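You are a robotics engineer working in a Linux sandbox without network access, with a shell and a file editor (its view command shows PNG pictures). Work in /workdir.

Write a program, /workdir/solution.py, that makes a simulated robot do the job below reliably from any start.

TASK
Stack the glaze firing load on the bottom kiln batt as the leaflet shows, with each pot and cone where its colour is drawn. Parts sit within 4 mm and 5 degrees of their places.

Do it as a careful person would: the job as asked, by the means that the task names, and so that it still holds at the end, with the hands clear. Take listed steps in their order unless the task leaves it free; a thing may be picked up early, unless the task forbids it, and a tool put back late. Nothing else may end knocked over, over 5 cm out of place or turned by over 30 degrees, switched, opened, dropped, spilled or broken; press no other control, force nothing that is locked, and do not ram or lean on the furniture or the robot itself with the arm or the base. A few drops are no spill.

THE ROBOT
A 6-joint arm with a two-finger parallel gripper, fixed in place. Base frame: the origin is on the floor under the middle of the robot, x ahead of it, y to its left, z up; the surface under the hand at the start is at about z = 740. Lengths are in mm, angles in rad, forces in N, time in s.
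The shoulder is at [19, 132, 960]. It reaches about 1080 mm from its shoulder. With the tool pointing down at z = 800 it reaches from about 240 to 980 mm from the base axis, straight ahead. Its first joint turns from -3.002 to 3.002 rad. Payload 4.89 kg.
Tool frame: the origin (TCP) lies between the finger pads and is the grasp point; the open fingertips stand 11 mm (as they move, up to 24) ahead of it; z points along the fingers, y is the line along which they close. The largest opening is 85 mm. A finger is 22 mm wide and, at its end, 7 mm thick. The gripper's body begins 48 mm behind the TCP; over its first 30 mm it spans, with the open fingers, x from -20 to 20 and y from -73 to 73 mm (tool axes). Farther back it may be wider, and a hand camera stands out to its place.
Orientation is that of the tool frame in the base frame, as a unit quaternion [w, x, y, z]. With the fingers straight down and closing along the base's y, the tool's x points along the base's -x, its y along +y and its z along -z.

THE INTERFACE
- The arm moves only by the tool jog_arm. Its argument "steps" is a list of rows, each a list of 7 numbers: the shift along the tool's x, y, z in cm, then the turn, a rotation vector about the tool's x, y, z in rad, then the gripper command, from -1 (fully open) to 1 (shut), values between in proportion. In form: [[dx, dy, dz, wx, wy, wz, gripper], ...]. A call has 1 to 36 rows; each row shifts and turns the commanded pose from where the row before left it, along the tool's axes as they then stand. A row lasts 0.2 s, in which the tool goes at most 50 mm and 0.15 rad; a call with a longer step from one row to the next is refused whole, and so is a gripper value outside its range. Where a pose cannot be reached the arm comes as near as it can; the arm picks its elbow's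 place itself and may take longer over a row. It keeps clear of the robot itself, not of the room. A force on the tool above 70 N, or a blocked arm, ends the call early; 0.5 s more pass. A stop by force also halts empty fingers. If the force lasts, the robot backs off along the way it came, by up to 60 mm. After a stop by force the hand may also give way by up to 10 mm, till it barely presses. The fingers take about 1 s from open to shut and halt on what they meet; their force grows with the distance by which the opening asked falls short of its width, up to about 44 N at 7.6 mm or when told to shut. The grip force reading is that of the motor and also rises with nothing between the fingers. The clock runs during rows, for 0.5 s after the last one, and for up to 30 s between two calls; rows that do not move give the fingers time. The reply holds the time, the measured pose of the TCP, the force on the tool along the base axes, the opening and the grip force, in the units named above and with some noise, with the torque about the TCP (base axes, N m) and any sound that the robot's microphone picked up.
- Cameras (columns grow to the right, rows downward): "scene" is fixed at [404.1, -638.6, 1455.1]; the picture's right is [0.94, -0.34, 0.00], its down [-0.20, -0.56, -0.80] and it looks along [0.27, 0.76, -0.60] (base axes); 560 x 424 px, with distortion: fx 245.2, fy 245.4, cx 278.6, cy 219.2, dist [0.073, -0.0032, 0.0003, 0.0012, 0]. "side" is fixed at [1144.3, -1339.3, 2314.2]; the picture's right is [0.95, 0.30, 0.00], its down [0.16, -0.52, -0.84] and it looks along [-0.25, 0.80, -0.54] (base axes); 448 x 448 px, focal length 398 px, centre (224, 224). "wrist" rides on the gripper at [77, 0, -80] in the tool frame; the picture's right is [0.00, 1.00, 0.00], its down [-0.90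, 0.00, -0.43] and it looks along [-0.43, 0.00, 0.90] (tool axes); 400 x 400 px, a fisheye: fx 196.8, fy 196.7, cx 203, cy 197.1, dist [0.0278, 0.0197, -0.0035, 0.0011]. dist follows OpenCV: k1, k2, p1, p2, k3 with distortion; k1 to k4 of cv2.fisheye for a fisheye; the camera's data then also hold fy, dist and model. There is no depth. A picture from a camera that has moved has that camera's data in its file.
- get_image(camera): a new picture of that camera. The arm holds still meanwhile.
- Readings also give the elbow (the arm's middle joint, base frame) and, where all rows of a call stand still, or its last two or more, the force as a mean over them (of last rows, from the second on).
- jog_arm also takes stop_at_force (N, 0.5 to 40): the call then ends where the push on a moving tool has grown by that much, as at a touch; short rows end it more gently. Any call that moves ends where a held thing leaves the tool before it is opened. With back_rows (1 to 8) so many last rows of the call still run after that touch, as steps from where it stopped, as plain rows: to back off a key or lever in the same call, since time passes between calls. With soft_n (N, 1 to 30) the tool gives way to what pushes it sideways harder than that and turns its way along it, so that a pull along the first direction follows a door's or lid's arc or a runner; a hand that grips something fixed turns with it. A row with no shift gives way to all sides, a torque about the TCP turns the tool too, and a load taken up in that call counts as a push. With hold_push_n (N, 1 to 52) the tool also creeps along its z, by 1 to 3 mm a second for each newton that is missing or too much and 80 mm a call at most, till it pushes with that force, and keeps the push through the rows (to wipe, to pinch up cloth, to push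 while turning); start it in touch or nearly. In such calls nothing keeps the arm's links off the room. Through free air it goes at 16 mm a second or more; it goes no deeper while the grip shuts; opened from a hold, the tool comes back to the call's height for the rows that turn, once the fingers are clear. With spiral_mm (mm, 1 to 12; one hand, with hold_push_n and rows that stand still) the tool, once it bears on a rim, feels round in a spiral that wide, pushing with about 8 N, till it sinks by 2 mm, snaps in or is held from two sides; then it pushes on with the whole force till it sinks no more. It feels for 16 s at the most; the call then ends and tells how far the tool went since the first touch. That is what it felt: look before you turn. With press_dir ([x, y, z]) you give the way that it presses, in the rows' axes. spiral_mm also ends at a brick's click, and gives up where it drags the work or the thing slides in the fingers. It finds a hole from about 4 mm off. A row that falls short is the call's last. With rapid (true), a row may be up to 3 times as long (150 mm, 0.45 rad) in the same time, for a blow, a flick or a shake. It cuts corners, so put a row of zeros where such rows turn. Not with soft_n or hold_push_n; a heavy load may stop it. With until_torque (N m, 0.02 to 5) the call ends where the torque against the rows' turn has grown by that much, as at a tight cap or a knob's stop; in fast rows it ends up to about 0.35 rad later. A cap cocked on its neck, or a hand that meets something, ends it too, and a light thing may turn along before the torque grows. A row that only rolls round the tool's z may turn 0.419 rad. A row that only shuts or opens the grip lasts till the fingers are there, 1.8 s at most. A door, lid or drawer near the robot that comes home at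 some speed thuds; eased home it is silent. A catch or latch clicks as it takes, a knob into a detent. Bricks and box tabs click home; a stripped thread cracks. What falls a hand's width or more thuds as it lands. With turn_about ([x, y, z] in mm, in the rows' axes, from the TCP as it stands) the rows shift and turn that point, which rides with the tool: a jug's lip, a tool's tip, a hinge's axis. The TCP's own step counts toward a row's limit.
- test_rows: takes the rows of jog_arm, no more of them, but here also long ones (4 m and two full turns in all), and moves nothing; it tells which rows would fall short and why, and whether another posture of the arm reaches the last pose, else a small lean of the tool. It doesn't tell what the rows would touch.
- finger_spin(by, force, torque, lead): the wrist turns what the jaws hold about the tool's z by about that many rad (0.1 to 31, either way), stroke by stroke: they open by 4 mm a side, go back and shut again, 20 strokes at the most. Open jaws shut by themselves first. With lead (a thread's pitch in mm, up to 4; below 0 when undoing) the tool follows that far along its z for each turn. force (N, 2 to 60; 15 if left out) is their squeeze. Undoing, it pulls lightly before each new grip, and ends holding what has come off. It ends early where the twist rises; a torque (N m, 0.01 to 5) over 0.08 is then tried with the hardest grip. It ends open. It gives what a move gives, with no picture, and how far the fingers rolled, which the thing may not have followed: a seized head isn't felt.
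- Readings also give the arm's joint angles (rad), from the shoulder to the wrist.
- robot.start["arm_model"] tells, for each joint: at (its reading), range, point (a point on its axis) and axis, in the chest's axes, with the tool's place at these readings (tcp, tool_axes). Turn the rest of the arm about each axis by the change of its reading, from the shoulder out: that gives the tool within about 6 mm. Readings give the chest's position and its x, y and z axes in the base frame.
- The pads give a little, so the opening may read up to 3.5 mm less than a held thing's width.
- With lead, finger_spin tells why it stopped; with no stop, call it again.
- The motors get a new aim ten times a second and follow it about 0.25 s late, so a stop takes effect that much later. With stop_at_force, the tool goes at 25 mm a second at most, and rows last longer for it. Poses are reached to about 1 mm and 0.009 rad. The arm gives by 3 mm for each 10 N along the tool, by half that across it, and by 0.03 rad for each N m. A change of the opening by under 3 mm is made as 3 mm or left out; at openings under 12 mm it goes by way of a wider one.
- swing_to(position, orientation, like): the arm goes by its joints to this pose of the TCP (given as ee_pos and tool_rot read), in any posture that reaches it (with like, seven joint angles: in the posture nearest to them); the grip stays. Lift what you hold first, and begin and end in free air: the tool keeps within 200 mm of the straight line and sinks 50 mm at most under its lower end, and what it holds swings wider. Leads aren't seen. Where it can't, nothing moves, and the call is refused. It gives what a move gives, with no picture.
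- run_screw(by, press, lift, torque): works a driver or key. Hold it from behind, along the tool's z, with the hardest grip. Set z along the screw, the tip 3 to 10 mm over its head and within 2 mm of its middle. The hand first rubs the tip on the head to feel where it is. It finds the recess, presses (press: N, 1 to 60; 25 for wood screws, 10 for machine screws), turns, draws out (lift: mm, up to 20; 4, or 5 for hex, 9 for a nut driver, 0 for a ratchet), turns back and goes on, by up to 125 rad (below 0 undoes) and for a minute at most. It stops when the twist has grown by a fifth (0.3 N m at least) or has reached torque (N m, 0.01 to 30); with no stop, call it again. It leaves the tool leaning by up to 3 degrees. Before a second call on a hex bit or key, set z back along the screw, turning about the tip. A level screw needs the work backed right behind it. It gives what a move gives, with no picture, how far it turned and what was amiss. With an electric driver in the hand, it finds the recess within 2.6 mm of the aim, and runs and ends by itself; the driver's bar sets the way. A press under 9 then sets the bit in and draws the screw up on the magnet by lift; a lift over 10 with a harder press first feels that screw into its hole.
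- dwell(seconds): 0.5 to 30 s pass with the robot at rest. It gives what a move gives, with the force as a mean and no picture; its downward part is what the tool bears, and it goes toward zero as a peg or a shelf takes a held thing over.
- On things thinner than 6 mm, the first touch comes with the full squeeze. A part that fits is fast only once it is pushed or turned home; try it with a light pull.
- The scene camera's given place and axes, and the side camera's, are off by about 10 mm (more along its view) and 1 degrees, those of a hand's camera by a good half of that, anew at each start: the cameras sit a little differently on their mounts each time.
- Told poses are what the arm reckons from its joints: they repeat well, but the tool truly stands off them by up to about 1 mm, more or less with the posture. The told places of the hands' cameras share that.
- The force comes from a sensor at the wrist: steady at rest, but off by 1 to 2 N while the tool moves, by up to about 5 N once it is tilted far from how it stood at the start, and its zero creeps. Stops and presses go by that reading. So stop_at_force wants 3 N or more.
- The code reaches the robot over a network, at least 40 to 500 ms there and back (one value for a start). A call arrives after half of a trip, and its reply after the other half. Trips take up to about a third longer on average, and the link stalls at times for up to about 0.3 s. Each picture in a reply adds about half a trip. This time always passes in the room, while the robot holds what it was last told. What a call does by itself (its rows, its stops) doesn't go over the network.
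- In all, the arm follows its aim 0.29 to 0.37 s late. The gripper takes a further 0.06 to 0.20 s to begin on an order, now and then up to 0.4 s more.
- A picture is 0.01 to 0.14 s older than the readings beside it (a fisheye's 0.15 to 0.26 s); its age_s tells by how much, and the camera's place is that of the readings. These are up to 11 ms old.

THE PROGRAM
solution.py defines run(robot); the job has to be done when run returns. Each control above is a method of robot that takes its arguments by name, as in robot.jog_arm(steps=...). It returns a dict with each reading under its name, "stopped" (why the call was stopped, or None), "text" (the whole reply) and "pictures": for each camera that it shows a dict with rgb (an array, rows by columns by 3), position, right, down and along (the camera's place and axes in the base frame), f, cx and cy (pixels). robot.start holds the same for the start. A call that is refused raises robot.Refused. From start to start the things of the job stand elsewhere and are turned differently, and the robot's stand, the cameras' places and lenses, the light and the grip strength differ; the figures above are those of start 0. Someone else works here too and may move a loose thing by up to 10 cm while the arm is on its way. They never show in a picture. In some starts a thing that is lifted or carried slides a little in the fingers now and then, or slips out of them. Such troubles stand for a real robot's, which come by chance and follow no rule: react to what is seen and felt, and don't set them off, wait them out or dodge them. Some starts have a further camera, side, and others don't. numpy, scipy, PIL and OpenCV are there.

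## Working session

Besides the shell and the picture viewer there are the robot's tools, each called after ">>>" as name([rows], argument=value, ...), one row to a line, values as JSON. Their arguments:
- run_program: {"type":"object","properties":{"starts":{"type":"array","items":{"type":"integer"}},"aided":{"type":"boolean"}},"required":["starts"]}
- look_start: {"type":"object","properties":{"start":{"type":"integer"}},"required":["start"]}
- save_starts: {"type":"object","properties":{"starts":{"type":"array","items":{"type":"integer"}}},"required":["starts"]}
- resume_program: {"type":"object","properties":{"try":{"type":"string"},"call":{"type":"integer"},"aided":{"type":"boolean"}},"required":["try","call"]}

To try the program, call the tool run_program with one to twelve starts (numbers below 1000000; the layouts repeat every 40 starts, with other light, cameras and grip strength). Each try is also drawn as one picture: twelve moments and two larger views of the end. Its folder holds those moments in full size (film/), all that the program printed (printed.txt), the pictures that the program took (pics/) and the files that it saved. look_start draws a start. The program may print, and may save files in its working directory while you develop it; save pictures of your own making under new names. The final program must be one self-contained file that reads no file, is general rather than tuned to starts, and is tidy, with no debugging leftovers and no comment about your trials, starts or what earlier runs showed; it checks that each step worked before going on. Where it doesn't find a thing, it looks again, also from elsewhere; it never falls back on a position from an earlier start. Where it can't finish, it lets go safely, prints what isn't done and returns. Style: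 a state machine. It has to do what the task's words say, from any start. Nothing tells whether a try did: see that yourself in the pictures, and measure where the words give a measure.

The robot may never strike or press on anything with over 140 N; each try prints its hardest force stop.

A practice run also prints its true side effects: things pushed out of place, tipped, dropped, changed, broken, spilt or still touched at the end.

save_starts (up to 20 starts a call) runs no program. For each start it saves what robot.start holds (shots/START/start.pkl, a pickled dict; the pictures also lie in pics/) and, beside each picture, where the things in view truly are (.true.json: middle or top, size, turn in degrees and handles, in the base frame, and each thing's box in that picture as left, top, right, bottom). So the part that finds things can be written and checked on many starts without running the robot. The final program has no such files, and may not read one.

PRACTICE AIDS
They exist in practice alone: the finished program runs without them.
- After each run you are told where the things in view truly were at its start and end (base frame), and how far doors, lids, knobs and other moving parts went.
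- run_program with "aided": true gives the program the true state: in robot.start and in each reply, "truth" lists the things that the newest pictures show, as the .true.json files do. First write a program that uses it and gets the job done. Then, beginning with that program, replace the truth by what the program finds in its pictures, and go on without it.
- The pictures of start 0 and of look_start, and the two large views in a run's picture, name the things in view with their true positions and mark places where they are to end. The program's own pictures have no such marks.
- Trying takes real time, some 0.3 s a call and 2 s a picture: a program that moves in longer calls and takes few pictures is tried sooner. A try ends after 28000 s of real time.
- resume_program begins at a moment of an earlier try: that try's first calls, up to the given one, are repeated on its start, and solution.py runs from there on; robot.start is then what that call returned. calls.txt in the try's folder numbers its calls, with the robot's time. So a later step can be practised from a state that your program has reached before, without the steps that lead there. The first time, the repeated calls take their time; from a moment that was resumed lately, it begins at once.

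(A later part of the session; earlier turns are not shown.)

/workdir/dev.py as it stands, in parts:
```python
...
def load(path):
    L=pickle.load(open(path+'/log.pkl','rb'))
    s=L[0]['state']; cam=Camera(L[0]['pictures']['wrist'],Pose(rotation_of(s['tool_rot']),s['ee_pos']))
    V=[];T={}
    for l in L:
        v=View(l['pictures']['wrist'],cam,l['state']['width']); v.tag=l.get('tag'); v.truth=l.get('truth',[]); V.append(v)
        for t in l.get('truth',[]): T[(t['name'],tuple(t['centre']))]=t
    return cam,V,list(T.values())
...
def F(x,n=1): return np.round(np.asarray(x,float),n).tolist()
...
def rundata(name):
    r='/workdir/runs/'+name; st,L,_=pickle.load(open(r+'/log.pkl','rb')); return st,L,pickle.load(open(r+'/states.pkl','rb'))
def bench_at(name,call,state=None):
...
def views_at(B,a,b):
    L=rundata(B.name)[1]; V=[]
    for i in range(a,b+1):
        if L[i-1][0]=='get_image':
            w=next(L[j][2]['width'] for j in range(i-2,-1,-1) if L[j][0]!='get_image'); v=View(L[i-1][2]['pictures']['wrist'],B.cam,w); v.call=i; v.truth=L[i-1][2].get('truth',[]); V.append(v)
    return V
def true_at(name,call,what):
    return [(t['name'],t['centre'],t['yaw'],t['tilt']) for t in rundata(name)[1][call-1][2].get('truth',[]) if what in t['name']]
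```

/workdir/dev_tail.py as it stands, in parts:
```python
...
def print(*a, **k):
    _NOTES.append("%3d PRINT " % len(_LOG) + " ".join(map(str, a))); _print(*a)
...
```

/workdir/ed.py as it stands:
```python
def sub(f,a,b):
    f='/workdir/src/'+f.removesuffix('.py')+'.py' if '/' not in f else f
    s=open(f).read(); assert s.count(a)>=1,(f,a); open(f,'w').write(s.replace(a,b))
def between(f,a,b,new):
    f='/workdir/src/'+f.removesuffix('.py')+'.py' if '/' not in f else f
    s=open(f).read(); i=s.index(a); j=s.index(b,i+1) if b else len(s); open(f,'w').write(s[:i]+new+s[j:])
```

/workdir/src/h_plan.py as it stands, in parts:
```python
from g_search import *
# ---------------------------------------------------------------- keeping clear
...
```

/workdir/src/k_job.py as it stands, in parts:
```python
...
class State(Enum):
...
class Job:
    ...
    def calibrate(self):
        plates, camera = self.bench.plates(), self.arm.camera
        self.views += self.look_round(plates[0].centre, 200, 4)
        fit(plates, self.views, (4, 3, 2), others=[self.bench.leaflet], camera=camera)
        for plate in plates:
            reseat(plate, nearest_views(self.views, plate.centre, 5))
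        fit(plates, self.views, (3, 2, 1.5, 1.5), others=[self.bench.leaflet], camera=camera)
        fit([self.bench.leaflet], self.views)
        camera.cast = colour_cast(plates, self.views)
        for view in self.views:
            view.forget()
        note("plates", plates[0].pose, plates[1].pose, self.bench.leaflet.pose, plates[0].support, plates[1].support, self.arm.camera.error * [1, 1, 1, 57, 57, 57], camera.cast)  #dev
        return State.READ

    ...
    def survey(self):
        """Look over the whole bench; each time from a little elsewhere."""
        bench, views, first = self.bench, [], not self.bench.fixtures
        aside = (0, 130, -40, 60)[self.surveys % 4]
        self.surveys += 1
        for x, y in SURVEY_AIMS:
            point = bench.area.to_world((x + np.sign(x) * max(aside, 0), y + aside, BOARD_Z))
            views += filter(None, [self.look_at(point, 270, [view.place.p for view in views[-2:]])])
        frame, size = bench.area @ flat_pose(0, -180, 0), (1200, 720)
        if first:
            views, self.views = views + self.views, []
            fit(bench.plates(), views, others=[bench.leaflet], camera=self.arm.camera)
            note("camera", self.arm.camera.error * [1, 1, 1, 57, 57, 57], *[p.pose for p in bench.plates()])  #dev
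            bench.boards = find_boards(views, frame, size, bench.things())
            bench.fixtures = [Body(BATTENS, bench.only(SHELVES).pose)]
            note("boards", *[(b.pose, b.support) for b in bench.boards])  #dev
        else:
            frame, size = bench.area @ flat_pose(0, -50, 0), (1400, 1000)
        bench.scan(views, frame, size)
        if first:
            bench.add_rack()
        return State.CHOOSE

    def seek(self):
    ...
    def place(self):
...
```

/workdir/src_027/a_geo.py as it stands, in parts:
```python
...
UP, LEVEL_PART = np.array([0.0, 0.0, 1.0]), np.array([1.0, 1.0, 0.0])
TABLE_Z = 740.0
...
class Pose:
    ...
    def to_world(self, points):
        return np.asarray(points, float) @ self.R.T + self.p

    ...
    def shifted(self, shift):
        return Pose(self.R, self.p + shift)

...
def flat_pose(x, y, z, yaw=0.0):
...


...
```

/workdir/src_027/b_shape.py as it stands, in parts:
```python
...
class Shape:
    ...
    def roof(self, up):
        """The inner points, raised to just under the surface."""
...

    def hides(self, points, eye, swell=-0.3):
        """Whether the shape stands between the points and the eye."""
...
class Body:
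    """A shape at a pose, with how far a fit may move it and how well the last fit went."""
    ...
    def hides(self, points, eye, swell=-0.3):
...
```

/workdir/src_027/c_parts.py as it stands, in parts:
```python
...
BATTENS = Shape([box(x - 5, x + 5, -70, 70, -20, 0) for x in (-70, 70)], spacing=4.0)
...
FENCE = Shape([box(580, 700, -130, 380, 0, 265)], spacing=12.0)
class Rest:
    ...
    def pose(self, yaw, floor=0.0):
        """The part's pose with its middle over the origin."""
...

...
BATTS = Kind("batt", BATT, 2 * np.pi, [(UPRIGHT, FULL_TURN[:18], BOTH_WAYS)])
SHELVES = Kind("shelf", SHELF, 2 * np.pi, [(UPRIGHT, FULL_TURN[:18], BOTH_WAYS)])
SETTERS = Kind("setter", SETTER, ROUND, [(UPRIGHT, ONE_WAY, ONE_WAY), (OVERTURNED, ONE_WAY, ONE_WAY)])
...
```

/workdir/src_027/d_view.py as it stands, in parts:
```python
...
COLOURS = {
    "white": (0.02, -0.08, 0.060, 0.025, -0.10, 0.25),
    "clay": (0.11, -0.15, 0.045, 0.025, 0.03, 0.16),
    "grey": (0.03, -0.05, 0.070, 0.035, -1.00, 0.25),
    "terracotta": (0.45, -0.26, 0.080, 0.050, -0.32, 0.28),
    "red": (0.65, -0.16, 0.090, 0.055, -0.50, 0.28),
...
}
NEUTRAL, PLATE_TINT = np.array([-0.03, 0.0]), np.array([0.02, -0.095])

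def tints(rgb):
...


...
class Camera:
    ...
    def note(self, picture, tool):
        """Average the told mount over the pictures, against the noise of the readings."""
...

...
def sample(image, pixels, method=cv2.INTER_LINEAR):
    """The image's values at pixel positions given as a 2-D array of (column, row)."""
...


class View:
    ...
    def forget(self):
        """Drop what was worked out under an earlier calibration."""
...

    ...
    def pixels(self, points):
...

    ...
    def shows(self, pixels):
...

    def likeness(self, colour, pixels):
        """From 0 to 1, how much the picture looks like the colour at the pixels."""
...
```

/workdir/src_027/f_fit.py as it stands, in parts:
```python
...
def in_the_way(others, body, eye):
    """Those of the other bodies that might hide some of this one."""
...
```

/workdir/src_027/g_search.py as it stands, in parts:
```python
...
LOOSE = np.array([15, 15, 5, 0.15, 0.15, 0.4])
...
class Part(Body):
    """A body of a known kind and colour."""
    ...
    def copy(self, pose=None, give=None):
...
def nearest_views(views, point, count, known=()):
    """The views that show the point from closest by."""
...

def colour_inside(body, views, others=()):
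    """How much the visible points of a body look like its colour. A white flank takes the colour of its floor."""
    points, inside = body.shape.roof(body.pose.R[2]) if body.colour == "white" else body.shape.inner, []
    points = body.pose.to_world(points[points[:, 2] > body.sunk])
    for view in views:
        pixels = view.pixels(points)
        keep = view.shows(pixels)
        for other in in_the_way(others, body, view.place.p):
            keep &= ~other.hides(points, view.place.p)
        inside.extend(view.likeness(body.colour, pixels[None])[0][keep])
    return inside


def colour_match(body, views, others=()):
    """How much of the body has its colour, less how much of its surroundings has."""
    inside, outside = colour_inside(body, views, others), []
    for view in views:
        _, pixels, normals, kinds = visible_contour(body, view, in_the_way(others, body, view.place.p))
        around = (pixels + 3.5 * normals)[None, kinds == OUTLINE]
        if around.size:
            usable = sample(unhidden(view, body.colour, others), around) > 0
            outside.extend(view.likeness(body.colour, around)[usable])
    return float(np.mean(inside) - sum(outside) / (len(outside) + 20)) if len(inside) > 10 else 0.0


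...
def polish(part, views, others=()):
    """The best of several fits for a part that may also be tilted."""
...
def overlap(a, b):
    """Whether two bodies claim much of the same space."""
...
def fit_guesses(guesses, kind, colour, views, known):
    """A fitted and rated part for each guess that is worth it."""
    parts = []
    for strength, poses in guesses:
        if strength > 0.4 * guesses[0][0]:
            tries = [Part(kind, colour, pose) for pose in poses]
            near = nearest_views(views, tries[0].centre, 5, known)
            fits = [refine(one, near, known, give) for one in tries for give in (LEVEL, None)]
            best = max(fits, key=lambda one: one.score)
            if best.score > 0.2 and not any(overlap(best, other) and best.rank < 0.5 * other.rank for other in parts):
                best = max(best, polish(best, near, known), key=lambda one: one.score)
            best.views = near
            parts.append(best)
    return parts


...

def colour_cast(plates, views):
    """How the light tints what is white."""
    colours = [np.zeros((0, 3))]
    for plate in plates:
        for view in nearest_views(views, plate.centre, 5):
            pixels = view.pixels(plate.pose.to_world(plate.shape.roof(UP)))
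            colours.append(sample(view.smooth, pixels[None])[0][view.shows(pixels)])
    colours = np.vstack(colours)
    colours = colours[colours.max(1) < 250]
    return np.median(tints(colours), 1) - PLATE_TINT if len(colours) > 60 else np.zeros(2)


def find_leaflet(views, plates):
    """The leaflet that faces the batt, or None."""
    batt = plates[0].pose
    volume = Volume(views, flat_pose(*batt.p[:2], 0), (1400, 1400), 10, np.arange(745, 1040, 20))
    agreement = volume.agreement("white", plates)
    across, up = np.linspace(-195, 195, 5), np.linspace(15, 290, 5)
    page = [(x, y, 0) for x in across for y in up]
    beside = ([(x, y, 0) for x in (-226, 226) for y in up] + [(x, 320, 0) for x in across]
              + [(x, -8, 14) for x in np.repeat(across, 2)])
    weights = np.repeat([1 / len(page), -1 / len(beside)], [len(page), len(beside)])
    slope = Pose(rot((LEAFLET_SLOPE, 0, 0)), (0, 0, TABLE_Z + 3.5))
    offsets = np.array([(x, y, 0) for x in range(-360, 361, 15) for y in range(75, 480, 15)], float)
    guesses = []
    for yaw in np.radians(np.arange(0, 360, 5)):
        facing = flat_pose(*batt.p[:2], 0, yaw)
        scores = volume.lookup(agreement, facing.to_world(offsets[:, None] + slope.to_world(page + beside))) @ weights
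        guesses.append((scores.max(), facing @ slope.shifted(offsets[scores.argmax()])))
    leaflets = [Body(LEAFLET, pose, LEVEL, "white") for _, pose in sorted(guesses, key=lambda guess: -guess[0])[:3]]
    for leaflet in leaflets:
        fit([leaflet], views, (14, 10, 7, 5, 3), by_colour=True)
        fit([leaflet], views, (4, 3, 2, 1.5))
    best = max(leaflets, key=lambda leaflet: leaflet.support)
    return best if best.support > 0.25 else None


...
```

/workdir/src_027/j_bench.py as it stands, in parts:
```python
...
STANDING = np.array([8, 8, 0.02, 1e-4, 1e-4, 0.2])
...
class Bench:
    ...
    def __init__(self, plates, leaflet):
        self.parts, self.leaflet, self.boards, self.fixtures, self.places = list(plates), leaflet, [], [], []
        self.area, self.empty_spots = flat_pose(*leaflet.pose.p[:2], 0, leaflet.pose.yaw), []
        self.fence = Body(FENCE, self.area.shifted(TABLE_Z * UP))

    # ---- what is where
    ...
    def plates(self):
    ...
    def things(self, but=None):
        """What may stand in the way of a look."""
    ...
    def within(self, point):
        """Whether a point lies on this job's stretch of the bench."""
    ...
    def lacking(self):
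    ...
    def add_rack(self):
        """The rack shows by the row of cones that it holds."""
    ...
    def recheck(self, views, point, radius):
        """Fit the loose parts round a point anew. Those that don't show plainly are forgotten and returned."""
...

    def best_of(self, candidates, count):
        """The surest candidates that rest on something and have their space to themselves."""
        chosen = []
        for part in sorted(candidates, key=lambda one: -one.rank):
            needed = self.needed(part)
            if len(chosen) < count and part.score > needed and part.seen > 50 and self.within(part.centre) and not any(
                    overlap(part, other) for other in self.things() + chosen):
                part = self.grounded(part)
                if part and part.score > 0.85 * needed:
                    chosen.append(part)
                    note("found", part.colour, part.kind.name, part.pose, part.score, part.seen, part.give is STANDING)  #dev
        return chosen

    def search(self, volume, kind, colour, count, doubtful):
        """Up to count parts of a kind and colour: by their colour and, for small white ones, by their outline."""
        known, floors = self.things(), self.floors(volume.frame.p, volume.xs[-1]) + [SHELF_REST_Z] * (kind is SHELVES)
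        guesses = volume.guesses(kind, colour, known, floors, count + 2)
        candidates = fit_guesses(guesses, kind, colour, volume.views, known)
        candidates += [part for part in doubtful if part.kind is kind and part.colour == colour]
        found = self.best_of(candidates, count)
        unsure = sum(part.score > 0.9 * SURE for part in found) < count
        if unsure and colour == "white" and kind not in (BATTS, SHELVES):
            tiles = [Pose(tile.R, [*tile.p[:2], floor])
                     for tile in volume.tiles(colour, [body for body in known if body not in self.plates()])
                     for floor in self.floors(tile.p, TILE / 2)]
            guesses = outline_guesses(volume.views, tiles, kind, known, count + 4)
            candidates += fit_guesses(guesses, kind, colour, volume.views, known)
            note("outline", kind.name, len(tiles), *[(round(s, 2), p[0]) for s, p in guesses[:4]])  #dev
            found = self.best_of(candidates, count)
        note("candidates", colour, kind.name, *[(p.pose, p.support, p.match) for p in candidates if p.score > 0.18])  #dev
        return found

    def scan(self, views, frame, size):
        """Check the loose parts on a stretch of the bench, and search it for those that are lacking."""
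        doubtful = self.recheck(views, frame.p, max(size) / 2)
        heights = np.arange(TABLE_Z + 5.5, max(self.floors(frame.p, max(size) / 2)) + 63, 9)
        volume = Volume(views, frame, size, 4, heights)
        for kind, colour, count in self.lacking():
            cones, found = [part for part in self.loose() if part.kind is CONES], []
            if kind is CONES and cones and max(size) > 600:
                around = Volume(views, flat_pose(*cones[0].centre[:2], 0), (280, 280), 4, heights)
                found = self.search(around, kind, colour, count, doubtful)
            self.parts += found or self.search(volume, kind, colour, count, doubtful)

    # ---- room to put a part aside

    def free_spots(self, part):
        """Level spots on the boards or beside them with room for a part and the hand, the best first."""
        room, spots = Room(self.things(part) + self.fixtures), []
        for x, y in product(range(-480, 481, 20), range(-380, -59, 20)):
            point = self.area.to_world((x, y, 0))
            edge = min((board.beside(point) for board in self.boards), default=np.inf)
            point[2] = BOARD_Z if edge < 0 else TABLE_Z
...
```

View /workdir/v/a.png

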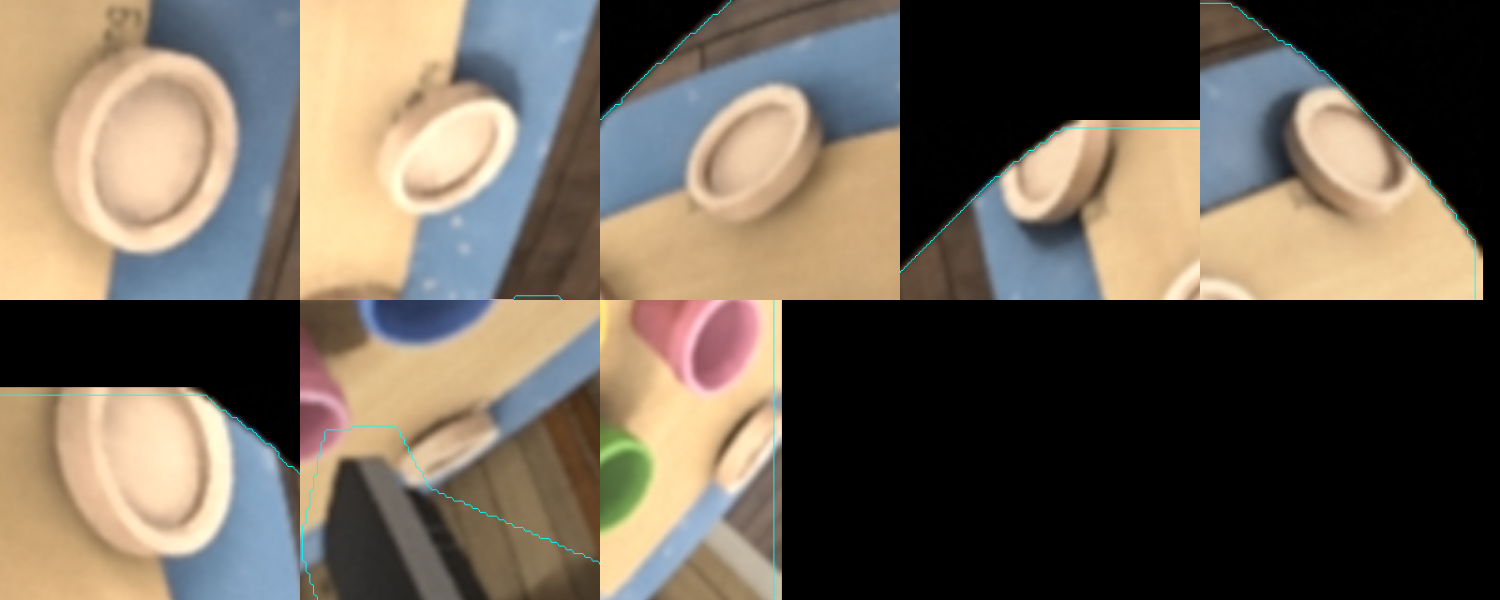

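```bash
cd /workdir; export OMP_NUM_THREADS=1 OPENBLAS_NUM_THREADS=1; cat > t_2235.py <<'E'
from dev import *
print(true_at('028_start2235',47,'setter') or [true_at('028_start2235',c,'setter') for c in (30,32)])
for l in rundata('028_start2235')[1][:46]:
    for t in l[2].get('truth',[]):
        if 'setter' in t['name']: T=t if abs(t['centre'][0]-953)<3 else globals().get('T')
print(T)
B=bench_at('028_start2235',72,'CHOOSE'); V=views_at(B,1,46); W=views_at(B,73,92)
print('cast',B.cam.cast)
for xy in ((953,-192),(924,-302),(905,-92)):
    P=Part(SETTERS,'white',flat_pose(*xy,749),STANDING)
    near=nearest_views(V,P.centre,5,B.things())
    f=polish(P.copy(give=LOOSE),near,[B.leaflet]); print(xy,F(f.pose.p),np.degrees(f.pose.tilt),f.support,f.match,f.seen)
    for v in near:
        px=v.pixels(f.pose.to_world(f.shape.roof(UP))); c=sample(v.smooth,px[None])[0][v.shows(px)]
        ex=max(120,float(np.percentile(v.smooth.max(2)[v.clear > 0], 80)))
        print('   ',v.call,F(np.median(c,0),0),F(np.median(tints(c),1)-B.cam.cast,3),round(np.log(np.median(c.max(1))/ex),2),{k:round(float(v.likeness(k,px[None])[0][v.shows(px)].mean()),2) for k in('white','board','terracotta','pink','dark wood')})
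for v in V[-6:]:
    px=v.pixels(B.boards[0].pose.to_world(B.boards[0].shape.roof(UP))); c=sample(v.smooth,px[None])[0][v.shows(px)]
    if len(c)>10: print('board',F(np.median(tints(c),1)-B.cam.cast,3))
E
python t_2235.py; cat src/f_fit.py
```

```text
[('round setter', [924.0, -302.0, 754.0], -32.0, 0), ('round setter', [953.0, -192.0, 754.0], -145.0, 21), ('round setter', [905.0, -92.0, 754.0], 90.0, 0)]
{'name': 'round setter', 'centre': [953.0, -192.0, 754.0], 'size': [51.0, 51.0, 11.0], 'yaw': -145.0, 'tilt': 21, 'foot_top_z': [736.0, 772.0]}
cast [0.00838792 0.0383833 ]
(953, -192) [950.7, -192.5, 748.5] 21.474026343243917 0.6157162972076857 0.39212653040885925 427
    30 [241.0, 206.0, 171.0] [0.15, -0.214] 0.01 {'white': 0.36, 'board': 0.59, 'terracotta': 0.01, 'pink': 0.0, 'dark wood': 0.03}
    32 [251.0, 233.0, 199.0] [0.062, -0.198] 0.06 {'white': 0.53, 'board': 0.42, 'terracotta': 0.02, 'pink': 0.0, 'dark wood': 0.02}
    28 [227.0, 196.0, 164.0] [0.142, -0.214] 0.08 {'white': 0.45, 'board': 0.52, 'terracotta': 0.0, 'pink': 0.0, 'dark wood': 0.03}
    17 [236.0, 207.0, 173.0] [0.122, -0.206] -0.03 {'white': 0.45, 'board': 0.48, 'terracotta': 0.01, 'pink': 0.0, 'dark wood': 0.06}
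    21 [229.0, 201.0, 169.0] [0.124, -0.206] -0.07 {'white': 0.42, 'board': 0.47, 'terracotta': 0.0, 'pink': 0.0, 'dark wood': 0.11}
(924, -302) [923.7, -302.7, 748.9] 1.431445287699966 0.6483824309747159 0.6959539651870728 440
    30 [254.0, 254.0, 230.0] [-0.007, -0.13] 0.06 {'white': 0.86, 'board': 0.11, 'terracotta': 0.0, 'pink': 0.0, 'dark wood': 0.01}
    28 [239.0, 209.0, 176.0] [0.127, -0.21] 0.13 {'white': 0.51, 'board': 0.48, 'terracotta': 0.0, 'pink': 0.0, 'dark wood': 0.01}
    32 [249.0, 240.0, 210.0] [0.033, -0.173] 0.05 {'white': 0.77, 'board': 0.2, 'terracotta': 0.0, 'pink': 0.0, 'dark wood': 0.01}
    34 [252.0, 242.0, 216.0] [0.029, -0.157] 0.09 {'white': 0.87, 'board': 0.11, 'terracotta': 0.0, 'pink': 0.0, 'dark wood': 0.01}
    36 [233.0, 222.0, 201.0] [0.047, -0.174] -0.07 {'white': 0.8, 'board': 0.17, 'terracotta': 0.0, 'pink': 0.0, 'dark wood': 0.01}
(905, -92) [905.3, -92.4, 749.1] 0.3883719944823122 0.6245216996469503 0.5937461853027344 480
    32 [254.0, 237.0, 203.0] [0.057, -0.197] 0.07 {'white': 0.55, 'board': 0.4, 'terracotta': 0.03, 'pink': 0.0, 'dark wood': 0.01}
    17 [254.0, 233.0, 201.0] [0.072, -0.185] 0.04 {'white': 0.7, 'board': 0.27, 'terracotta': 0.02, 'pink': 0.0, 'dark wood': 0.01}
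    21 [250.0, 228.0, 197.0] [0.077, -0.178] 0.02 {'white': 0.77, 'board': 0.21, 'terracotta': 0.01, 'pink': 0.0, 'dark wood': 0.01}
    36 [254.0, 242.0, 209.0] [0.036, -0.181] 0.02 {'white': 0.65, 'board': 0.31, 'terracotta': 0.02, 'pink': 0.0, 'dark wood': 0.01}
    34 [254.0, 236.0, 201.0] [0.062, -0.192] 0.09 {'white': 0.61, 'board': 0.35, 'terracotta': 0.02, 'pink': 0.0, 'dark wood': 0.01}
board [0.146, -0.306]
board [0.134, -0.306]
board [0.149, -0.288]
from d_view import *
# ---------------------------------------------------------------- fitting shapes to pictures

LEVEL = np.array([30, 30, 0.02, 1e-4, 1e-4, 0.5])
MOUNT_GIVE = np.array([8, 8, 8, 0.02, 0.02, 0.02])
STEP = 0.5


def visible_contour(body, view, others=()):
    """The body's edge points in a view: local points, pixels, outward normals and kinds."""
    eye = view.place.p
    points, tangents, outward, kinds = body.shape.contour(body.pose.to_local(eye))
    if not len(points):
        return points, np.zeros((0, 2)), np.zeros((0, 2)), kinds
    world = body.pose.to_world(np.stack([points, points + 0.1 * tangents, points + 0.1 * outward]))
    pixels, ahead, outside = view.pixels(world)
    normals = unit(ahead - pixels)[:, ::-1] * [1, -1]
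    normals *= np.where(((outside - pixels) * normals).sum(1) < 0, -1, 1)[:, None]
    end_on = np.abs((unit(eye - world[0]) * (tangents @ body.pose.R.T)).sum(1)) > 0.97
    keep = view.shows(pixels) & ~end_on & (points[:, 2] > body.sunk)
    for other in others:
        if keep.any():
            keep[keep] = ~other.hides(world[0][keep], eye)
    return points[keep], pixels[keep], normals[keep], kinds[keep]


def in_the_way(others, body, eye):
    """Those of the other bodies that might hide some of this one."""
    line = np.linspace(body.centre, eye, 16)
    return [other for other in others if other is not body and other.gap(line).min() < body.shape.radius + 10
            and other.top > body.bottom + 1]


def search_lines(pixels, normals, reach):
    offsets = np.arange(-reach, reach + STEP / 2, STEP)
    return offsets, pixels[:, None] + offsets[:, None] * normals[:, None]


def strongest(response, offsets, reach):
    """For each line of responses, the offset and height of its best peak; near peaks are preferred."""
    left, here, right = response[:, :-2], response[:, 1:-1], response[:, 2:]
    offsets = offsets[1:-1]
    peaks = here * ((here >= left) & (here > right)) * np.exp(-(offsets / reach) ** 2) * (np.abs(offsets) <= reach)
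    rows, best = np.arange(len(here)), peaks.argmax(1)
    a, b, c = left[rows, best], here[rows, best], right[rows, best]
    shift = np.clip(0.5 * (a - c) / np.minimum(a - 2 * b + c, -1e-6), -1, 1)
    return offsets[best] + STEP * shift, np.where(peaks[rows, best] > 0, b, 0)


def edge_offsets(view, pixels, normals, kinds, reach):
    """How far along its normal each edge truly lies, and how clear it is (0 to 1)."""
    offsets, lines = search_lines(pixels, normals, reach + 2.0)
    colours = sample(view.smooth, lines, cv2.INTER_CUBIC)
    grey = colours.mean(2)
    step = np.linalg.norm(colours[:, 5:-1] - colours[:, 1:-5], axis=2)
    valley = np.maximum(np.minimum(grey[:, 6:], grey[:, :-6]) - grey[:, 3:-3], 0)
    valley = np.where(valley > 0, (grey[:, 6:] + grey[:, :-6]) / 2 - grey[:, 3:-3], 0)
    response = np.where((kinds == PRINT)[:, None], 5 * valley, step) * sample(view.clear, lines)[:, 3:-3]
    found, height = strongest(response, offsets[3:-3], reach)
    return found, height ** 2 / (height ** 2 + 22.0 ** 2)


def region_offsets(view, colour, pixels, normals, reach):
    """The same for the border of a patch of the given colour."""
    offsets, lines = search_lines(pixels, normals, reach + 3.5)
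    total = np.cumsum(view.likeness(colour, lines), axis=1)
    response = (2 * total[:, 6:-6] - total[:, :-12] - total[:, 12:]) / 6
    response *= sample(view.clear, lines)[:, 12:]
    found, height = strongest(np.maximum(response, 0), offsets[6:-6] + STEP / 2, reach)
    return found, np.clip(1.5 * height, 0, 1) ** 2


def fit(bodies, views, reaches=(3, 2, 1.5, 1.5), by_colour=False, others=(), camera=None, axes=np.eye(3)):
    """Move the bodies (and the camera's mount, if given) till their edges meet those in the views.

    Each body's give says how far it may shift along and turn about the axes.
    """
    starts = [(body.centre, body.pose.R) for body in bodies]
    blockers = [[in_the_way([*bodies, *others], body, view.place.p) for view in views] for body in bodies]
    size = 6 * len(bodies) + 6
    for reach in reaches:
        blocks = []
        for index, body in enumerate(bodies):
            for view, hiding in zip(views, blockers[index]):
                points, pixels, normals, kinds = visible_contour(body, view, hiding)
                if by_colour:
                    points, pixels, normals = (a[kinds == OUTLINE] for a in (points, pixels, normals))
                if len(points) < 5:
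                    continue
                if by_colour:
                    found, clarity = region_offsets(view, body.colour, pixels, normals, reach)
                else:
                    found, clarity = edge_offsets(view, pixels, normals, kinds, reach)
                place, world = view.place, body.pose.to_world(points)
                seen = place.to_local(world)
                moved = view.camera.project(seen + 0.01 * np.eye(3)[:, None])
                slope = ((moved - pixels) * normals).sum(2).T / 0.01
                own = slope @ place.R.T @ axes
                jacobian = np.zeros((len(points), size))
                jacobian[:, 6 * index:6 * index + 6] = np.hstack([own, np.cross((world - body.centre) @ axes, own)])
                jacobian[:, -6:] = -np.hstack([slope, np.cross(seen, slope)])
                blocks.append((jacobian, found, clarity, np.full(len(points), index)))
        if not blocks:
            for body in bodies:
                body.support, body.seen = 0.0, 0
            return
        jacobian, found, clarity, owner = (np.concatenate(column) for column in zip(*blocks))
        give = np.concatenate([body.give for body in bodies] + [MOUNT_GIVE if camera else np.full(6, 1e-7)])
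        drift = [np.concatenate([(body.centre - centre) @ axes, rotvec(body.pose.R @ R.T) @ axes])
                 for body, (centre, R) in zip(bodies, starts)]
        drift = np.concatenate(drift + [camera.error if camera else np.zeros(6)])
        scaled, change = jacobian * give, np.zeros(size)
        for width in (reach, reach / 2, reach / 4, reach / 4):
            weight = clarity / (1 + ((found - scaled @ change) / width) ** 2) / (0.3 + reach / 4) ** 2
            change = np.linalg.solve((scaled.T * weight) @ scaled + np.eye(size),
                                     (scaled.T * weight) @ found - drift / give)
        agree = clarity * np.exp(-((found - scaled @ change) / 0.8) ** 2)
        change *= give
        for index, body in enumerate(bodies):
            pivot = Pose(axes, body.centre)
            body.pose = pivot.nudged(change[6 * index:6 * index + 6]) @ pivot.inv() @ body.pose
            body.seen = int((owner == index).sum())
            body.support = float(agree[owner == index].sum() / max(body.seen, 1))
        if camera:
            camera.correct(camera.error + change[-6:])
```

```bash
cd /workdir; export OMP_NUM_THREADS=1 OPENBLAS_NUM_THREADS=1; ls -d runs/*/states.pkl | wc -l; cat > t_tint.py <<'E'
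from dev import *
import dev
out={}
def measure(body,V,known,pts=None):
    C=[]
    for v in nearest_views(V,body.centre,5,known):
        p=body.pose.to_world(body.shape.roof(body.pose.R[2]) if pts is None else pts); px=v.pixels(p); keep=v.shows(px)
        for o in in_the_way(known,body,v.place.p): keep&=~o.hides(p,v.place.p)
        ex=max(120,float(np.percentile(v.smooth.max(2)[v.clear > 0], 80)))
        c=sample(v.smooth,px[None])[0][keep]; C.append(np.column_stack([c,np.full(len(c),ex)]))
    return np.vstack(C) if C else np.zeros((0,4))
for f in sorted(glob.glob('runs/*/states.pkl')):
    name=f.split('/')[1]
    try:
        st,L,S=rundata(name); c=[s for s in S if s[1]=='CHOOSE'][0][0]
        if c<30: continue
        B=bench_at(name,c,'CHOOSE'); V=views_at(B,1,c); known=B.things()
        d={'cast':B.cam.cast}
        for p in B.parts: d.setdefault(p.colour+' '+p.kind.name,[]).append(measure(p,V,known,None if p.colour=='white' else p.shape.inner))
        d['board']=[measure(b,V,known) for b in B.boards]
        out[name]=d
    except Exception as e: print(name,'skip',repr(e)[:60])
    rundata.cache_clear()
pickle.dump(out,open('tints.pkl','wb')); print(len(out))
E
timeout 570 python t_tint.py
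```

```text
129
012_start15 skip EOFError('Ran out of input')
012_start21 skip EOFError('Ran out of input')
012_start26 skip EOFError('Ran out of input')
012_start3 skip EOFError('Ran out of input')
012_start36 skip EOFError('Ran out of input')
123
```

```bash
cd /workdir; export OMP_NUM_THREADS=1 OPENBLAS_NUM_THREADS=1; cat > t_tint2.py <<'E'
from dev import *
D=pickle.load(open('tints.pkl','rb'))
def tint(cs,clip=250):
    c=np.vstack(cs)[:,:3]; c=c[c.max(1)<clip]
    return np.median(tints(c),1) if len(c)>30 else np.full(2,np.nan)
names=[n for n in D if 'white setter' in D[n] and D[n]['board']]
T={k:np.array([tint(D[n][k]) if k in D[n] else [np.nan]*2 for n in names]) for k in D[names[-1]] if k!='cast'}
T['plates']=np.array([tint(D[n]['white batt']+D[n]['white shelf']) for n in names]); cast=np.array([D[n]['cast'] for n in names])
print(len(names),'cast sd',cast.std(0),cast.mean(0))
for k,t in T.items():
    row=[k.ljust(18)]
    for label,ref in (('raw',0*cast),('cast',cast),('board',T['board']-[.145,-.26]),('mix',(cast+T['board']-[.145,-.26])/2)):
        r=t-ref; row.append('%s m%s sd%s'%(label,F(np.nanmean(r,0),3),F(np.nanstd(r,0),3)))
    print(' '.join(row))
r=T['white setter']-cast; o=np.argsort(r[:,1])
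for i in list(o[:10])+list(o[-5:]): print(names[i],F(cast[i],3),'setter',F(r[i],3),'board',F(T['board'][i]-cast[i],3),'batt',F(T['white batt'][i]-cast[i],3),'shelf',F(T['white shelf'][i]-cast[i],3),'prop',F(T['white prop'][i]-cast[i],3))
E
python t_tint2.py
```

```text
123 cast sd [0.02675951 0.03161521] [0.00089959 0.00804338]
white batt         raw m[0.024, -0.094] sd[0.028, 0.032] cast m[0.023, -0.102] sd[0.007, 0.01] board m[0.026, -0.092] sd[0.008, 0.01] mix m[0.025, -0.097] sd[0.004, 0.007]
white shelf        raw m[0.022, -0.089] sd[0.027, 0.032] cast m[0.021, -0.097] sd[0.005, 0.01] board m[0.025, -0.088] sd[0.008, 0.012] mix m[0.023, -0.093] sd[0.005, 0.009]
blue pot           raw m[-0.286, 0.417] sd[0.039, 0.041] cast m[-0.287, 0.408] sd[0.021, 0.026] board m[-0.284, 0.418] sd[0.013, 0.021] mix m[-0.285, 0.413] sd[0.016, 0.022]
yellow pot         raw m[0.185, -0.901] sd[0.035, 0.055] cast m[0.184, -0.909] sd[0.016, 0.041] board m[0.187, -0.9] sd[0.011, 0.041] mix m[0.186, -0.905] sd[0.012, 0.04]
teal pot           raw m[-0.67, -0.037] sd[0.042, 0.034] cast m[-0.671, -0.045] sd[0.026, 0.018] board m[-0.668, -0.035] sd[0.02, 0.01] mix m[-0.67, -0.04] sd[0.022, 0.013]
pink pot           raw m[0.48, 0.122] sd[0.035, 0.042] cast m[0.479, 0.114] sd[0.018, 0.029] board m[0.482, 0.123] sd[0.011, 0.022] mix m[0.481, 0.119] sd[0.013, 0.025]
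green pot          raw m[-0.338, -0.616] sd[0.04, 0.04] cast m[-0.339, -0.624] sd[0.023, 0.024] board m[-0.336, -0.615] sd[0.017, 0.019] mix m[-0.338, -0.62] sd[0.019, 0.021]
terracotta holder  raw m[0.461, -0.241] sd[0.036, 0.036] cast m[0.46, -0.249] sd[0.017, 0.017] board m[0.463, -0.24] sd[0.011, 0.006] mix m[0.461, -0.244] sd[0.013, 0.011]
white setter       raw m[0.114, -0.143] sd[0.031, 0.032] cast m[0.113, -0.151] sd[0.011, 0.013] board m[0.116, -0.142] sd[0.013, 0.005] mix m[0.114, -0.147] sd[0.01, 0.006]
white prop         raw m[0.019, -0.084] sd[0.026, 0.031] cast m[0.018, -0.092] sd[0.007, 0.012] board m[0.021, -0.082] sd[0.011, 0.01] mix m[0.019, -0.087] sd[0.006, 0.008]
red cone           raw m[0.674, -0.13] sd[0.036, 0.035] cast m[0.673, -0.138] sd[0.02, 0.018] board m[0.676, -0.128] sd[0.014, 0.01] mix m[0.674, -0.133] sd[0.016, 0.013]
white cone         raw m[0.035, -0.075] sd[0.031, 0.03] cast m[0.034, -0.083] sd[0.015, 0.018] board m[0.037, -0.074] sd[0.007, 0.012] mix m[0.035, -0.079] sd[0.01, 0.013]
grey cone          raw m[0.011, -0.017] sd[0.035, 0.033] cast m[0.01, -0.025] sd[0.017, 0.017] board m[0.013, -0.016] sd[0.008, 0.008] mix m[0.012, -0.021] sd[0.011, 0.011]
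board              raw m[0.143, -0.261] sd[0.032, 0.034] cast m[0.142, -0.269] sd[0.013, 0.014] board m[0.145, -0.26] sd[0.0, 0.0] mix m[0.144, -0.265] sd[0.007, 0.007]
plates             raw m[0.023, -0.092] sd[0.028, 0.032] cast m[0.022, -0.1] sd[0.008, 0.01] board m[0.025, -0.09] sd[0.007, 0.01] mix m[0.024, -0.095] sd[0.004, 0.007]
015_start10 [0.006, 0.041] setter [0.108, -0.205] board [0.154, -0.326] batt [0.022, -0.111] shelf [0.029, -0.122] prop [0.033, -0.136]
023_start1178 [0.0, 0.0] setter [0.161, -0.203] board [0.253, -0.319] batt [0.089, -0.161] shelf [nan, nan] prop [0.051, -0.139]
028_start2235 [0.008, 0.038] setter [0.105, -0.2] board [0.168, -0.326] batt [0.048, -0.161] shelf [0.034, -0.144] prop [0.038, -0.146]
025_start2053 [0.003, 0.014] setter [0.126, -0.183] board [0.151, -0.296] batt [0.036, -0.132] shelf [0.029, -0.114] prop [0.015, -0.083]
023_start1181 [0.011, -0.008] setter [0.123, -0.177] board [0.165, -0.297] batt [0.028, -0.109] shelf [0.009, -0.074] prop [0.032, -0.112]
013_start66 [-0.014, 0.04] setter [0.101, -0.175] board [0.163, -0.294] batt [0.029, -0.111] shelf [0.012, -0.068] prop [0.024, -0.098]
015_start12 [0.0, 0.017] setter [0.11, -0.174] board [0.14, -0.293] batt [0.023, -0.108] shelf [0.023, -0.108] prop [0.022, -0.097]
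028_start2208 [0.004, -0.028] setter [0.119, -0.172] board [0.154, -0.293] batt [0.026, -0.107] shelf [0.035, -0.123] prop [0.016, -0.087]
021_start1141 [-0.008, 0.024] setter [0.094, -0.171] board [0.154, -0.301] batt [0.021, -0.104] shelf [0.029, -0.121] prop [0.026, -0.113]
017_start125 [-0.024, -0.006] setter [0.122, -0.17] board [0.148, -0.292] batt [0.025, -0.108] shelf [0.021, -0.101] prop [0.023, -0.102]
026_start2085 [-0.008, -0.008] setter [0.119, -0.138] board [0.137, -0.261] batt [0.022, -0.098] shelf [0.019, -0.094] prop [0.017, -0.089]
015_start37 [-0.016, 0.036] setter [0.093, -0.138] board [0.13, -0.25] batt [0.022, -0.104] shelf [0.015, -0.084] prop [0.012, -0.075]
014_start102 [0.004, 0.006] setter [0.117, -0.137] board [0.137, -0.255] batt [0.023, -0.097] shelf [0.017, -0.088] prop [0.017, -0.085]
014_start72 [0.001, 0.001] setter [0.114, -0.134] board [0.135, -0.26] batt [0.02, -0.096] shelf [0.019, -0.095] prop [0.016, -0.089]
027_start2133 [0.0, 0.0] setter [0.096, -0.128] board [0.112, -0.232] batt [nan, nan] shelf [0.005, -0.045] prop [0.001, -0.06]
```

```bash
cd /workdir; export OMP_NUM_THREADS=1 OPENBLAS_NUM_THREADS=1; cat > t_tint3.py <<'E'
from dev import *
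D=pickle.load(open('tints.pkl','rb'))
def pix(cs): return np.vstack(cs)[:,:3]
def tint(c,per=False):
    r,b=tints(c); ok=c.max(1)<250; okb=c[:,1:].max(1)<250 if per else ok
    return np.array([np.median(r[ok]) if ok.sum()>30 else np.nan,np.median(b[okb]) if okb.sum()>30 else np.nan])
names=[n for n in D if 'white setter' in D[n] and D[n]['board']]
ks=['white setter','white prop','white cone','grey cone','terracotta holder','red cone','pink pot','white shelf']
T={k:np.array([tint(pix(D[n][k]),True) if k in D[n] else [np.nan]*2 for n in names]) for k in ks}
def pooled(n,per,w=1):
    d=D[n]; a,b=pix(d['white batt']+d['white shelf'])[::w],pix(d['board']); c=np.vstack([a,b]); t=np.vstack([np.transpose(tints(a))-[.025,-.09],np.transpose(tints(b))-[.145,-.26]])
    ok=c.max(1)<250; okb=c[:,1:].max(1)<250 if per else ok
    return np.array([np.median(t[ok,0]),np.median(t[okb,1])])
E={'cast':np.array([D[n]['cast'] for n in names]),'board':np.array([tint(pix(D[n]['board']))-[.145,-.26] for n in names]),'board per':np.array([tint(pix(D[n]['board']),True)-[.145,-.26] for n in names]),
 'pooled':np.array([pooled(n,False) for n in names]),'pooled per':np.array([pooled(n,True) for n in names]),'pooled4':np.array([pooled(n,True,4) for n in names])}
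print('pixels',np.median([len(pix(D[n]['board'])) for n in names]),np.median([len(pix(D[n]['white batt']+D[n]['white shelf'])) for n in names]),'least unclipped board',sorted(int((pix(D[n]['board']).max(1)<250).sum()) for n in names)[:6])
for label,ref in E.items():
    print(label)
    for k in ks:
        r=T[k]-ref; print('   ',k.ljust(18),F(np.nanmean(r,0),3),'sd',F(np.nanstd(r,0),3),'max',F(np.nanmax(abs(r-np.nanmean(r,0)),0),3))
E
python t_tint3.py; grep -n "def roof" -A10 src/b_shape.py
```

```text
pixels 412.0 717.0 least unclipped board [176, 237, 291, 298, 299, 308]
cast
    white setter       [0.113, -0.15] sd [0.011, 0.012] max [0.049, 0.046]
    white prop         [0.018, -0.091] sd [0.007, 0.011] max [0.033, 0.047]
    white cone         [0.034, -0.083] sd [0.015, 0.017] max [0.127, 0.075]
    grey cone          [0.01, -0.025] sd [0.017, 0.017] max [0.11, 0.064]
    terracotta holder  [0.46, -0.249] sd [0.017, 0.017] max [0.109, 0.065]
    red cone           [0.673, -0.138] sd [0.02, 0.018] max [0.107, 0.064]
    pink pot           [0.479, 0.114] sd [0.018, 0.029] max [0.105, 0.088]
    white shelf        [0.021, -0.096] sd [0.005, 0.012] max [0.022, 0.066]
board
    white setter       [0.116, -0.14] sd [0.013, 0.006] max [0.063, 0.025]
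    white prop         [0.021, -0.082] sd [0.011, 0.011] max [0.078, 0.035]
    white cone         [0.037, -0.074] sd [0.007, 0.011] max [0.023, 0.033]
    grey cone          [0.013, -0.016] sd [0.008, 0.008] max [0.018, 0.029]
    terracotta holder  [0.463, -0.24] sd [0.011, 0.007] max [0.026, 0.016]
    red cone           [0.676, -0.128] sd [0.014, 0.01] max [0.042, 0.036]
    pink pot           [0.482, 0.123] sd [0.011, 0.022] max [0.036, 0.064]
    white shelf        [0.025, -0.087] sd [0.008, 0.012] max [0.036, 0.053]
board per
    white setter       [0.116, -0.141] sd [0.013, 0.006] max [0.063, 0.024]
    white prop         [0.021, -0.082] sd [0.011, 0.01] max [0.078, 0.032]
    white cone         [0.037, -0.075] sd [0.007, 0.011] max [0.023, 0.032]
    grey cone          [0.013, -0.017] sd [0.008, 0.008] max [0.018, 0.03]
    terracotta holder  [0.463, -0.24] sd [0.011, 0.006] max [0.026, 0.017]
    red cone           [0.676, -0.129] sd [0.014, 0.01] max [0.042, 0.036]
    pink pot           [0.482, 0.123] sd [0.011, 0.022] max [0.036, 0.064]
    white shelf        [0.025, -0.088] sd [0.008, 0.012] max [0.036, 0.053]
pooled
    white setter       [0.115, -0.139] sd [0.012, 0.006] max [0.059, 0.022]
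    white prop         [0.02, -0.081] sd [0.009, 0.008] max [0.075, 0.03]
    white cone         [0.036, -0.073] sd [0.007, 0.011] max [0.019, 0.039]
    grey cone          [0.012, -0.015] sd [0.01, 0.01] max [0.034, 0.03]
    terracotta holder  [0.462, -0.239] sd [0.012, 0.009] max [0.028, 0.022]
    red cone           [0.675, -0.128] sd [0.015, 0.012] max [0.041, 0.043]
    pink pot           [0.482, 0.124] sd [0.012, 0.024] max [0.038, 0.062]
    white shelf        [0.024, -0.086] sd [0.005, 0.008] max [0.022, 0.046]
pooled per
    white setter       [0.115, -0.14] sd [0.012, 0.005] max [0.059, 0.016]
    white prop         [0.02, -0.082] sd [0.009, 0.007] max [0.075, 0.026]
    white cone         [0.036, -0.074] sd [0.007, 0.012] max [0.019, 0.041]
    grey cone          [0.012, -0.016] sd [0.01, 0.01] max [0.034, 0.032]
    terracotta holder  [0.462, -0.24] sd [0.012, 0.01] max [0.028, 0.026]
    red cone           [0.675, -0.129] sd [0.015, 0.012] max [0.041, 0.041]
    pink pot           [0.482, 0.123] sd [0.012, 0.025] max [0.038, 0.064]
    white shelf        [0.024, -0.087] sd [0.005, 0.008] max [0.022, 0.047]
pooled4
    white setter       [0.115, -0.141] sd [0.012, 0.005] max [0.062, 0.018]
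    white prop         [0.02, -0.082] sd [0.01, 0.009] max [0.077, 0.03]
    white cone         [0.036, -0.074] sd [0.007, 0.011] max [0.019, 0.035]
    grey cone          [0.013, -0.016] sd [0.008, 0.009] max [0.023, 0.03]
    terracotta holder  [0.462, -0.24] sd [0.012, 0.008] max [0.026, 0.019]
    red cone           [0.675, -0.129] sd [0.014, 0.011] max [0.041, 0.038]
    pink pot           [0.482, 0.123] sd [0.012, 0.023] max [0.036, 0.064]
    white shelf        [0.024, -0.087] sd [0.006, 0.01] max [0.031, 0.051]
78:    def roof(self, up):
79-        """The inner points, raised to just under the surface."""
80-        points = self.inner[:, None] + np.arange(0, 2 * self.radius, 2.0)[:, None] * up
81-        return points[np.arange(len(points)), (self.gap(points) < 0).cumsum(1).argmax(1)]
82-
83-    def hides(self, points, eye, swell=-0.3):
84-        """Whether the shape stands between the points and the eye."""
85-        hidden = np.zeros(len(points), bool)
86-        for planes in self.planes:
87-            start = points @ planes[:, :3].T + planes[:, 3] - swell
88-            slope = (eye - points) @ planes[:, :3].T + 1e-9
```

```bash
cd /workdir; export OMP_NUM_THREADS=1 OPENBLAS_NUM_THREADS=1; cp -r src src_028; python - <<'E'
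from ed import *
sub('d_view','NEUTRAL, PLATE_TINT = np.array([-0.03, 0.0]), np.array([0.02, -0.095])','NEUTRAL, SLAB_TINTS = np.array([-0.03, 0.0]), {"white": (0.025, -0.09), "board": COLOURS["board"][:2]}')
between('g_search','def colour_inside(','def colour_match(','''def pixels_inside(body, view, others):
    """Where a view shows points of a body. Pale ones only count by their top, as a flank takes on its floor's hue."""
    points = body.shape.roof(body.pose.R[2]) if body.colour in SLAB_TINTS else body.shape.inner
    points = body.pose.to_world(points[points[:, 2] > body.sunk])
    pixels = view.pixels(points)
    keep = view.shows(pixels)
    for other in in_the_way(others, body, view.place.p):
        keep &= ~other.hides(points, view.place.p)
    return pixels[None], keep


def colour_inside(body, views, others=()):
    """How much the visible points of a body look like its colour."""
    inside = []
    for view in views:
        pixels, keep = pixels_inside(body, view, others)
        inside.extend(view.likeness(body.colour, pixels)[0][keep])
    return inside


''')
between('g_search','def colour_cast(','def find_leaflet(','''def learn_cast(camera, slabs, views):
    """Note how the light tints the plates and the boards, where they aren't overexposed."""
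    shifts = []
    for slab in slabs:
        for view in nearest_views(views, slab.centre, 5):
            pixels, keep = pixels_inside(slab, view, slabs)
            colours = sample(view.smooth, pixels)[0]
            shifts.extend(np.column_stack(tints(colours[keep & (colours.max(1) < 250)])) - SLAB_TINTS[slab.colour])
    if len(shifts) > 60:
        camera.cast = np.median(shifts, axis=0)
    for view in views:
        view.forget()


''')
sub('k_job','''        camera.cast = colour_cast(plates, self.views)
        for view in self.views:
            view.forget()
''','''        learn_cast(camera, plates, self.views)
''')
sub('k_job','''            bench.fixtures = [Body(BATTENS''','''            learn_cast(self.arm.camera, bench.plates() + bench.boards, views)
            bench.fixtures = [Body(BATTENS''')
sub('k_job','''            note("boards", *[(b.pose, b.support) for b in bench.boards])  #dev''','''            note("boards", *[(b.pose, b.support) for b in bench.boards], self.arm.camera.cast)  #dev''')
sub('k_job','''            bench.add_rack()
        return State.CHOOSE''','''            bench.add_rack()
        self.amiss = bench.next_hint()
        return State.CHOOSE if self.amiss is None else State.SEEK''')
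sub('j_bench','''        self.fence = Body(FENCE, self.area.shifted(TABLE_Z * UP))
''','''        self.fence, self.hints, self.hinted_spots = Body(FENCE, self.area.shifted(TABLE_Z * UP)), [], []
''')
sub('j_bench','''if p.score > 0.18])  #dev
        return found''','''if p.score > 0.18])  #dev
        self.hints += candidates * (len(found) < count)
        return found''')
sub('j_bench','''        doubtful = self.recheck(views, frame.p, max(size) / 2)
''','''        doubtful, self.hints = self.recheck(views, frame.p, max(size) / 2), []
''')
sub('j_bench','''    # ---- room to put a part aside''','''    def next_hint(self):
        """A new spot where the last scan saw something like a lacking part, but not plainly enough. Else None."""
        for part in sorted(self.hints, key=lambda one: -one.rank):
            wanted = any(part.kind is kind and part.colour == colour for kind, colour, _ in self.lacking())
            new = all(np.linalg.norm(part.centre - spot) > 60 for spot in self.hinted_spots)
            if wanted and new and self.has_room(part, []):
                self.hinted_spots.append(part.centre)
                return part.centre
        return None

    # ---- room to put a part aside''')
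sub('j_bench','''            if len(chosen) < count and part.score > needed and part.seen > 50 and self.within(part.centre) and not any(
                    overlap(part, other) for other in self.things() + chosen):
''','''            if len(chosen) < count and part.score > needed and part.seen > 50 and self.has_room(part, chosen):
''')
sub('j_bench','''    def best_of(self''','''    def has_room(self, part, others):
        return self.within(part.centre) and not any(overlap(part, other) for other in self.things() + others)

    def best_of(self''')
sub('g_search','if best.score > 0.2 and not any(overlap','if best.score > 0.1 and not any(overlap')
E
cat > t_survey.py <<'E'
from dev import *
import dev, j_bench, g_search
def truth(name,c):
    T={}
    for l in rundata(name)[1][:c]:
        for t in l[2].get('truth',[]): T[(t['name'],tuple(t['centre']))]=t
    return list(T.values())
names=sys.argv[1:]
for name in names:
    try:
        st,L,S=rundata(name); c=[s for s in S if s[1]=='CHOOSE'][0][0]; B=bench_at(name,c,'CHOOSE')
    except Exception as e: continue
    t0=time.process_time(); old=[p for p in B.parts if p.kind not in(BATTS,SHELVES)]; V=views_at(B,1,c); B.parts=B.plates(); B.fixtures=B.fixtures[:1]; c0=B.cam.cast
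    if hasattr(g_search,'learn_cast'): learn_cast(B.cam,B.plates()+B.boards,V)
    cands=[]; fg=j_bench.fit_guesses
    def spy(*a):
        r=fg(*a); cands.extend(r); return r
    j_bench.fit_guesses=spy
    B.scan(V,B.area@flat_pose(0,-180,0),(1200,720)); j_bench.fit_guesses=fg
    T=truth(name,c)
    def real(p): return any(p.kind.name in t['name'] and np.linalg.norm(np.subtract(t['centre'],p.centre))<12 for t in T) or any(o.kind is p.kind and np.linalg.norm(o.centre-p.centre)<8 for o in old)
    new=[p for p in B.parts if p.kind not in(BATTS,SHELVES)]
    junk=[p for p in cands if not real(p) and p.seen>50 and B.within(p.centre) and not any(overlap(p,o) for o in B.things())]
    j=max(junk,key=lambda p:p.score,default=None); w=min(new,key=lambda p:p.score)
    print(name,F(B.cam.cast-c0,3),'lack',[(k.name,c,n) for k,c,n in B.lacking()],'false',[(p.kind.name,F(p.centre,0),round(p.score,2)) for p in new if not real(p)],'weakest',w.colour,w.kind.name,round(w.score,2),'setters',F([p.score for p in new if p.kind is SETTERS],2),'junk',j and (j.colour,j.kind.name,round(j.score,2)),round(time.process_time()-t0),flush=True)
    rundata.cache_clear()
E
python t_survey.py 028_start2235 015_start10 023_start1178 027_start2133 025_start2053
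```

```text
028_start2235 [0.023, -0.063] lack [] false [] weakest teal pot 0.45 setters [0.58, 0.55, 0.55] junk ('white', 'prop', 0.18) 29
015_start10 [0.004, -0.049] lack [] false [] weakest blue pot 0.5 setters [0.6, 0.64, 0.59] junk ('white', 'cone', 0.25) 28
023_start1178 [0.099, -0.053] lack [('prop', 'white', 2)] false [] weakest white prop 0.33 setters [0.44, 0.42, 0.37] junk ('white', 'cone', 0.33) 52
027_start2133 [-0.032, 0.033] lack [] false [] weakest pink pot 0.45 setters [0.6, 0.56, 0.56] junk ('white', 'cone', 0.16) 29
025_start2053 [0.004, -0.031] lack [] false [] weakest pink pot 0.45 setters [0.61, 0.59, 0.57] junk ('white', 'cone', 0.25) 22
```

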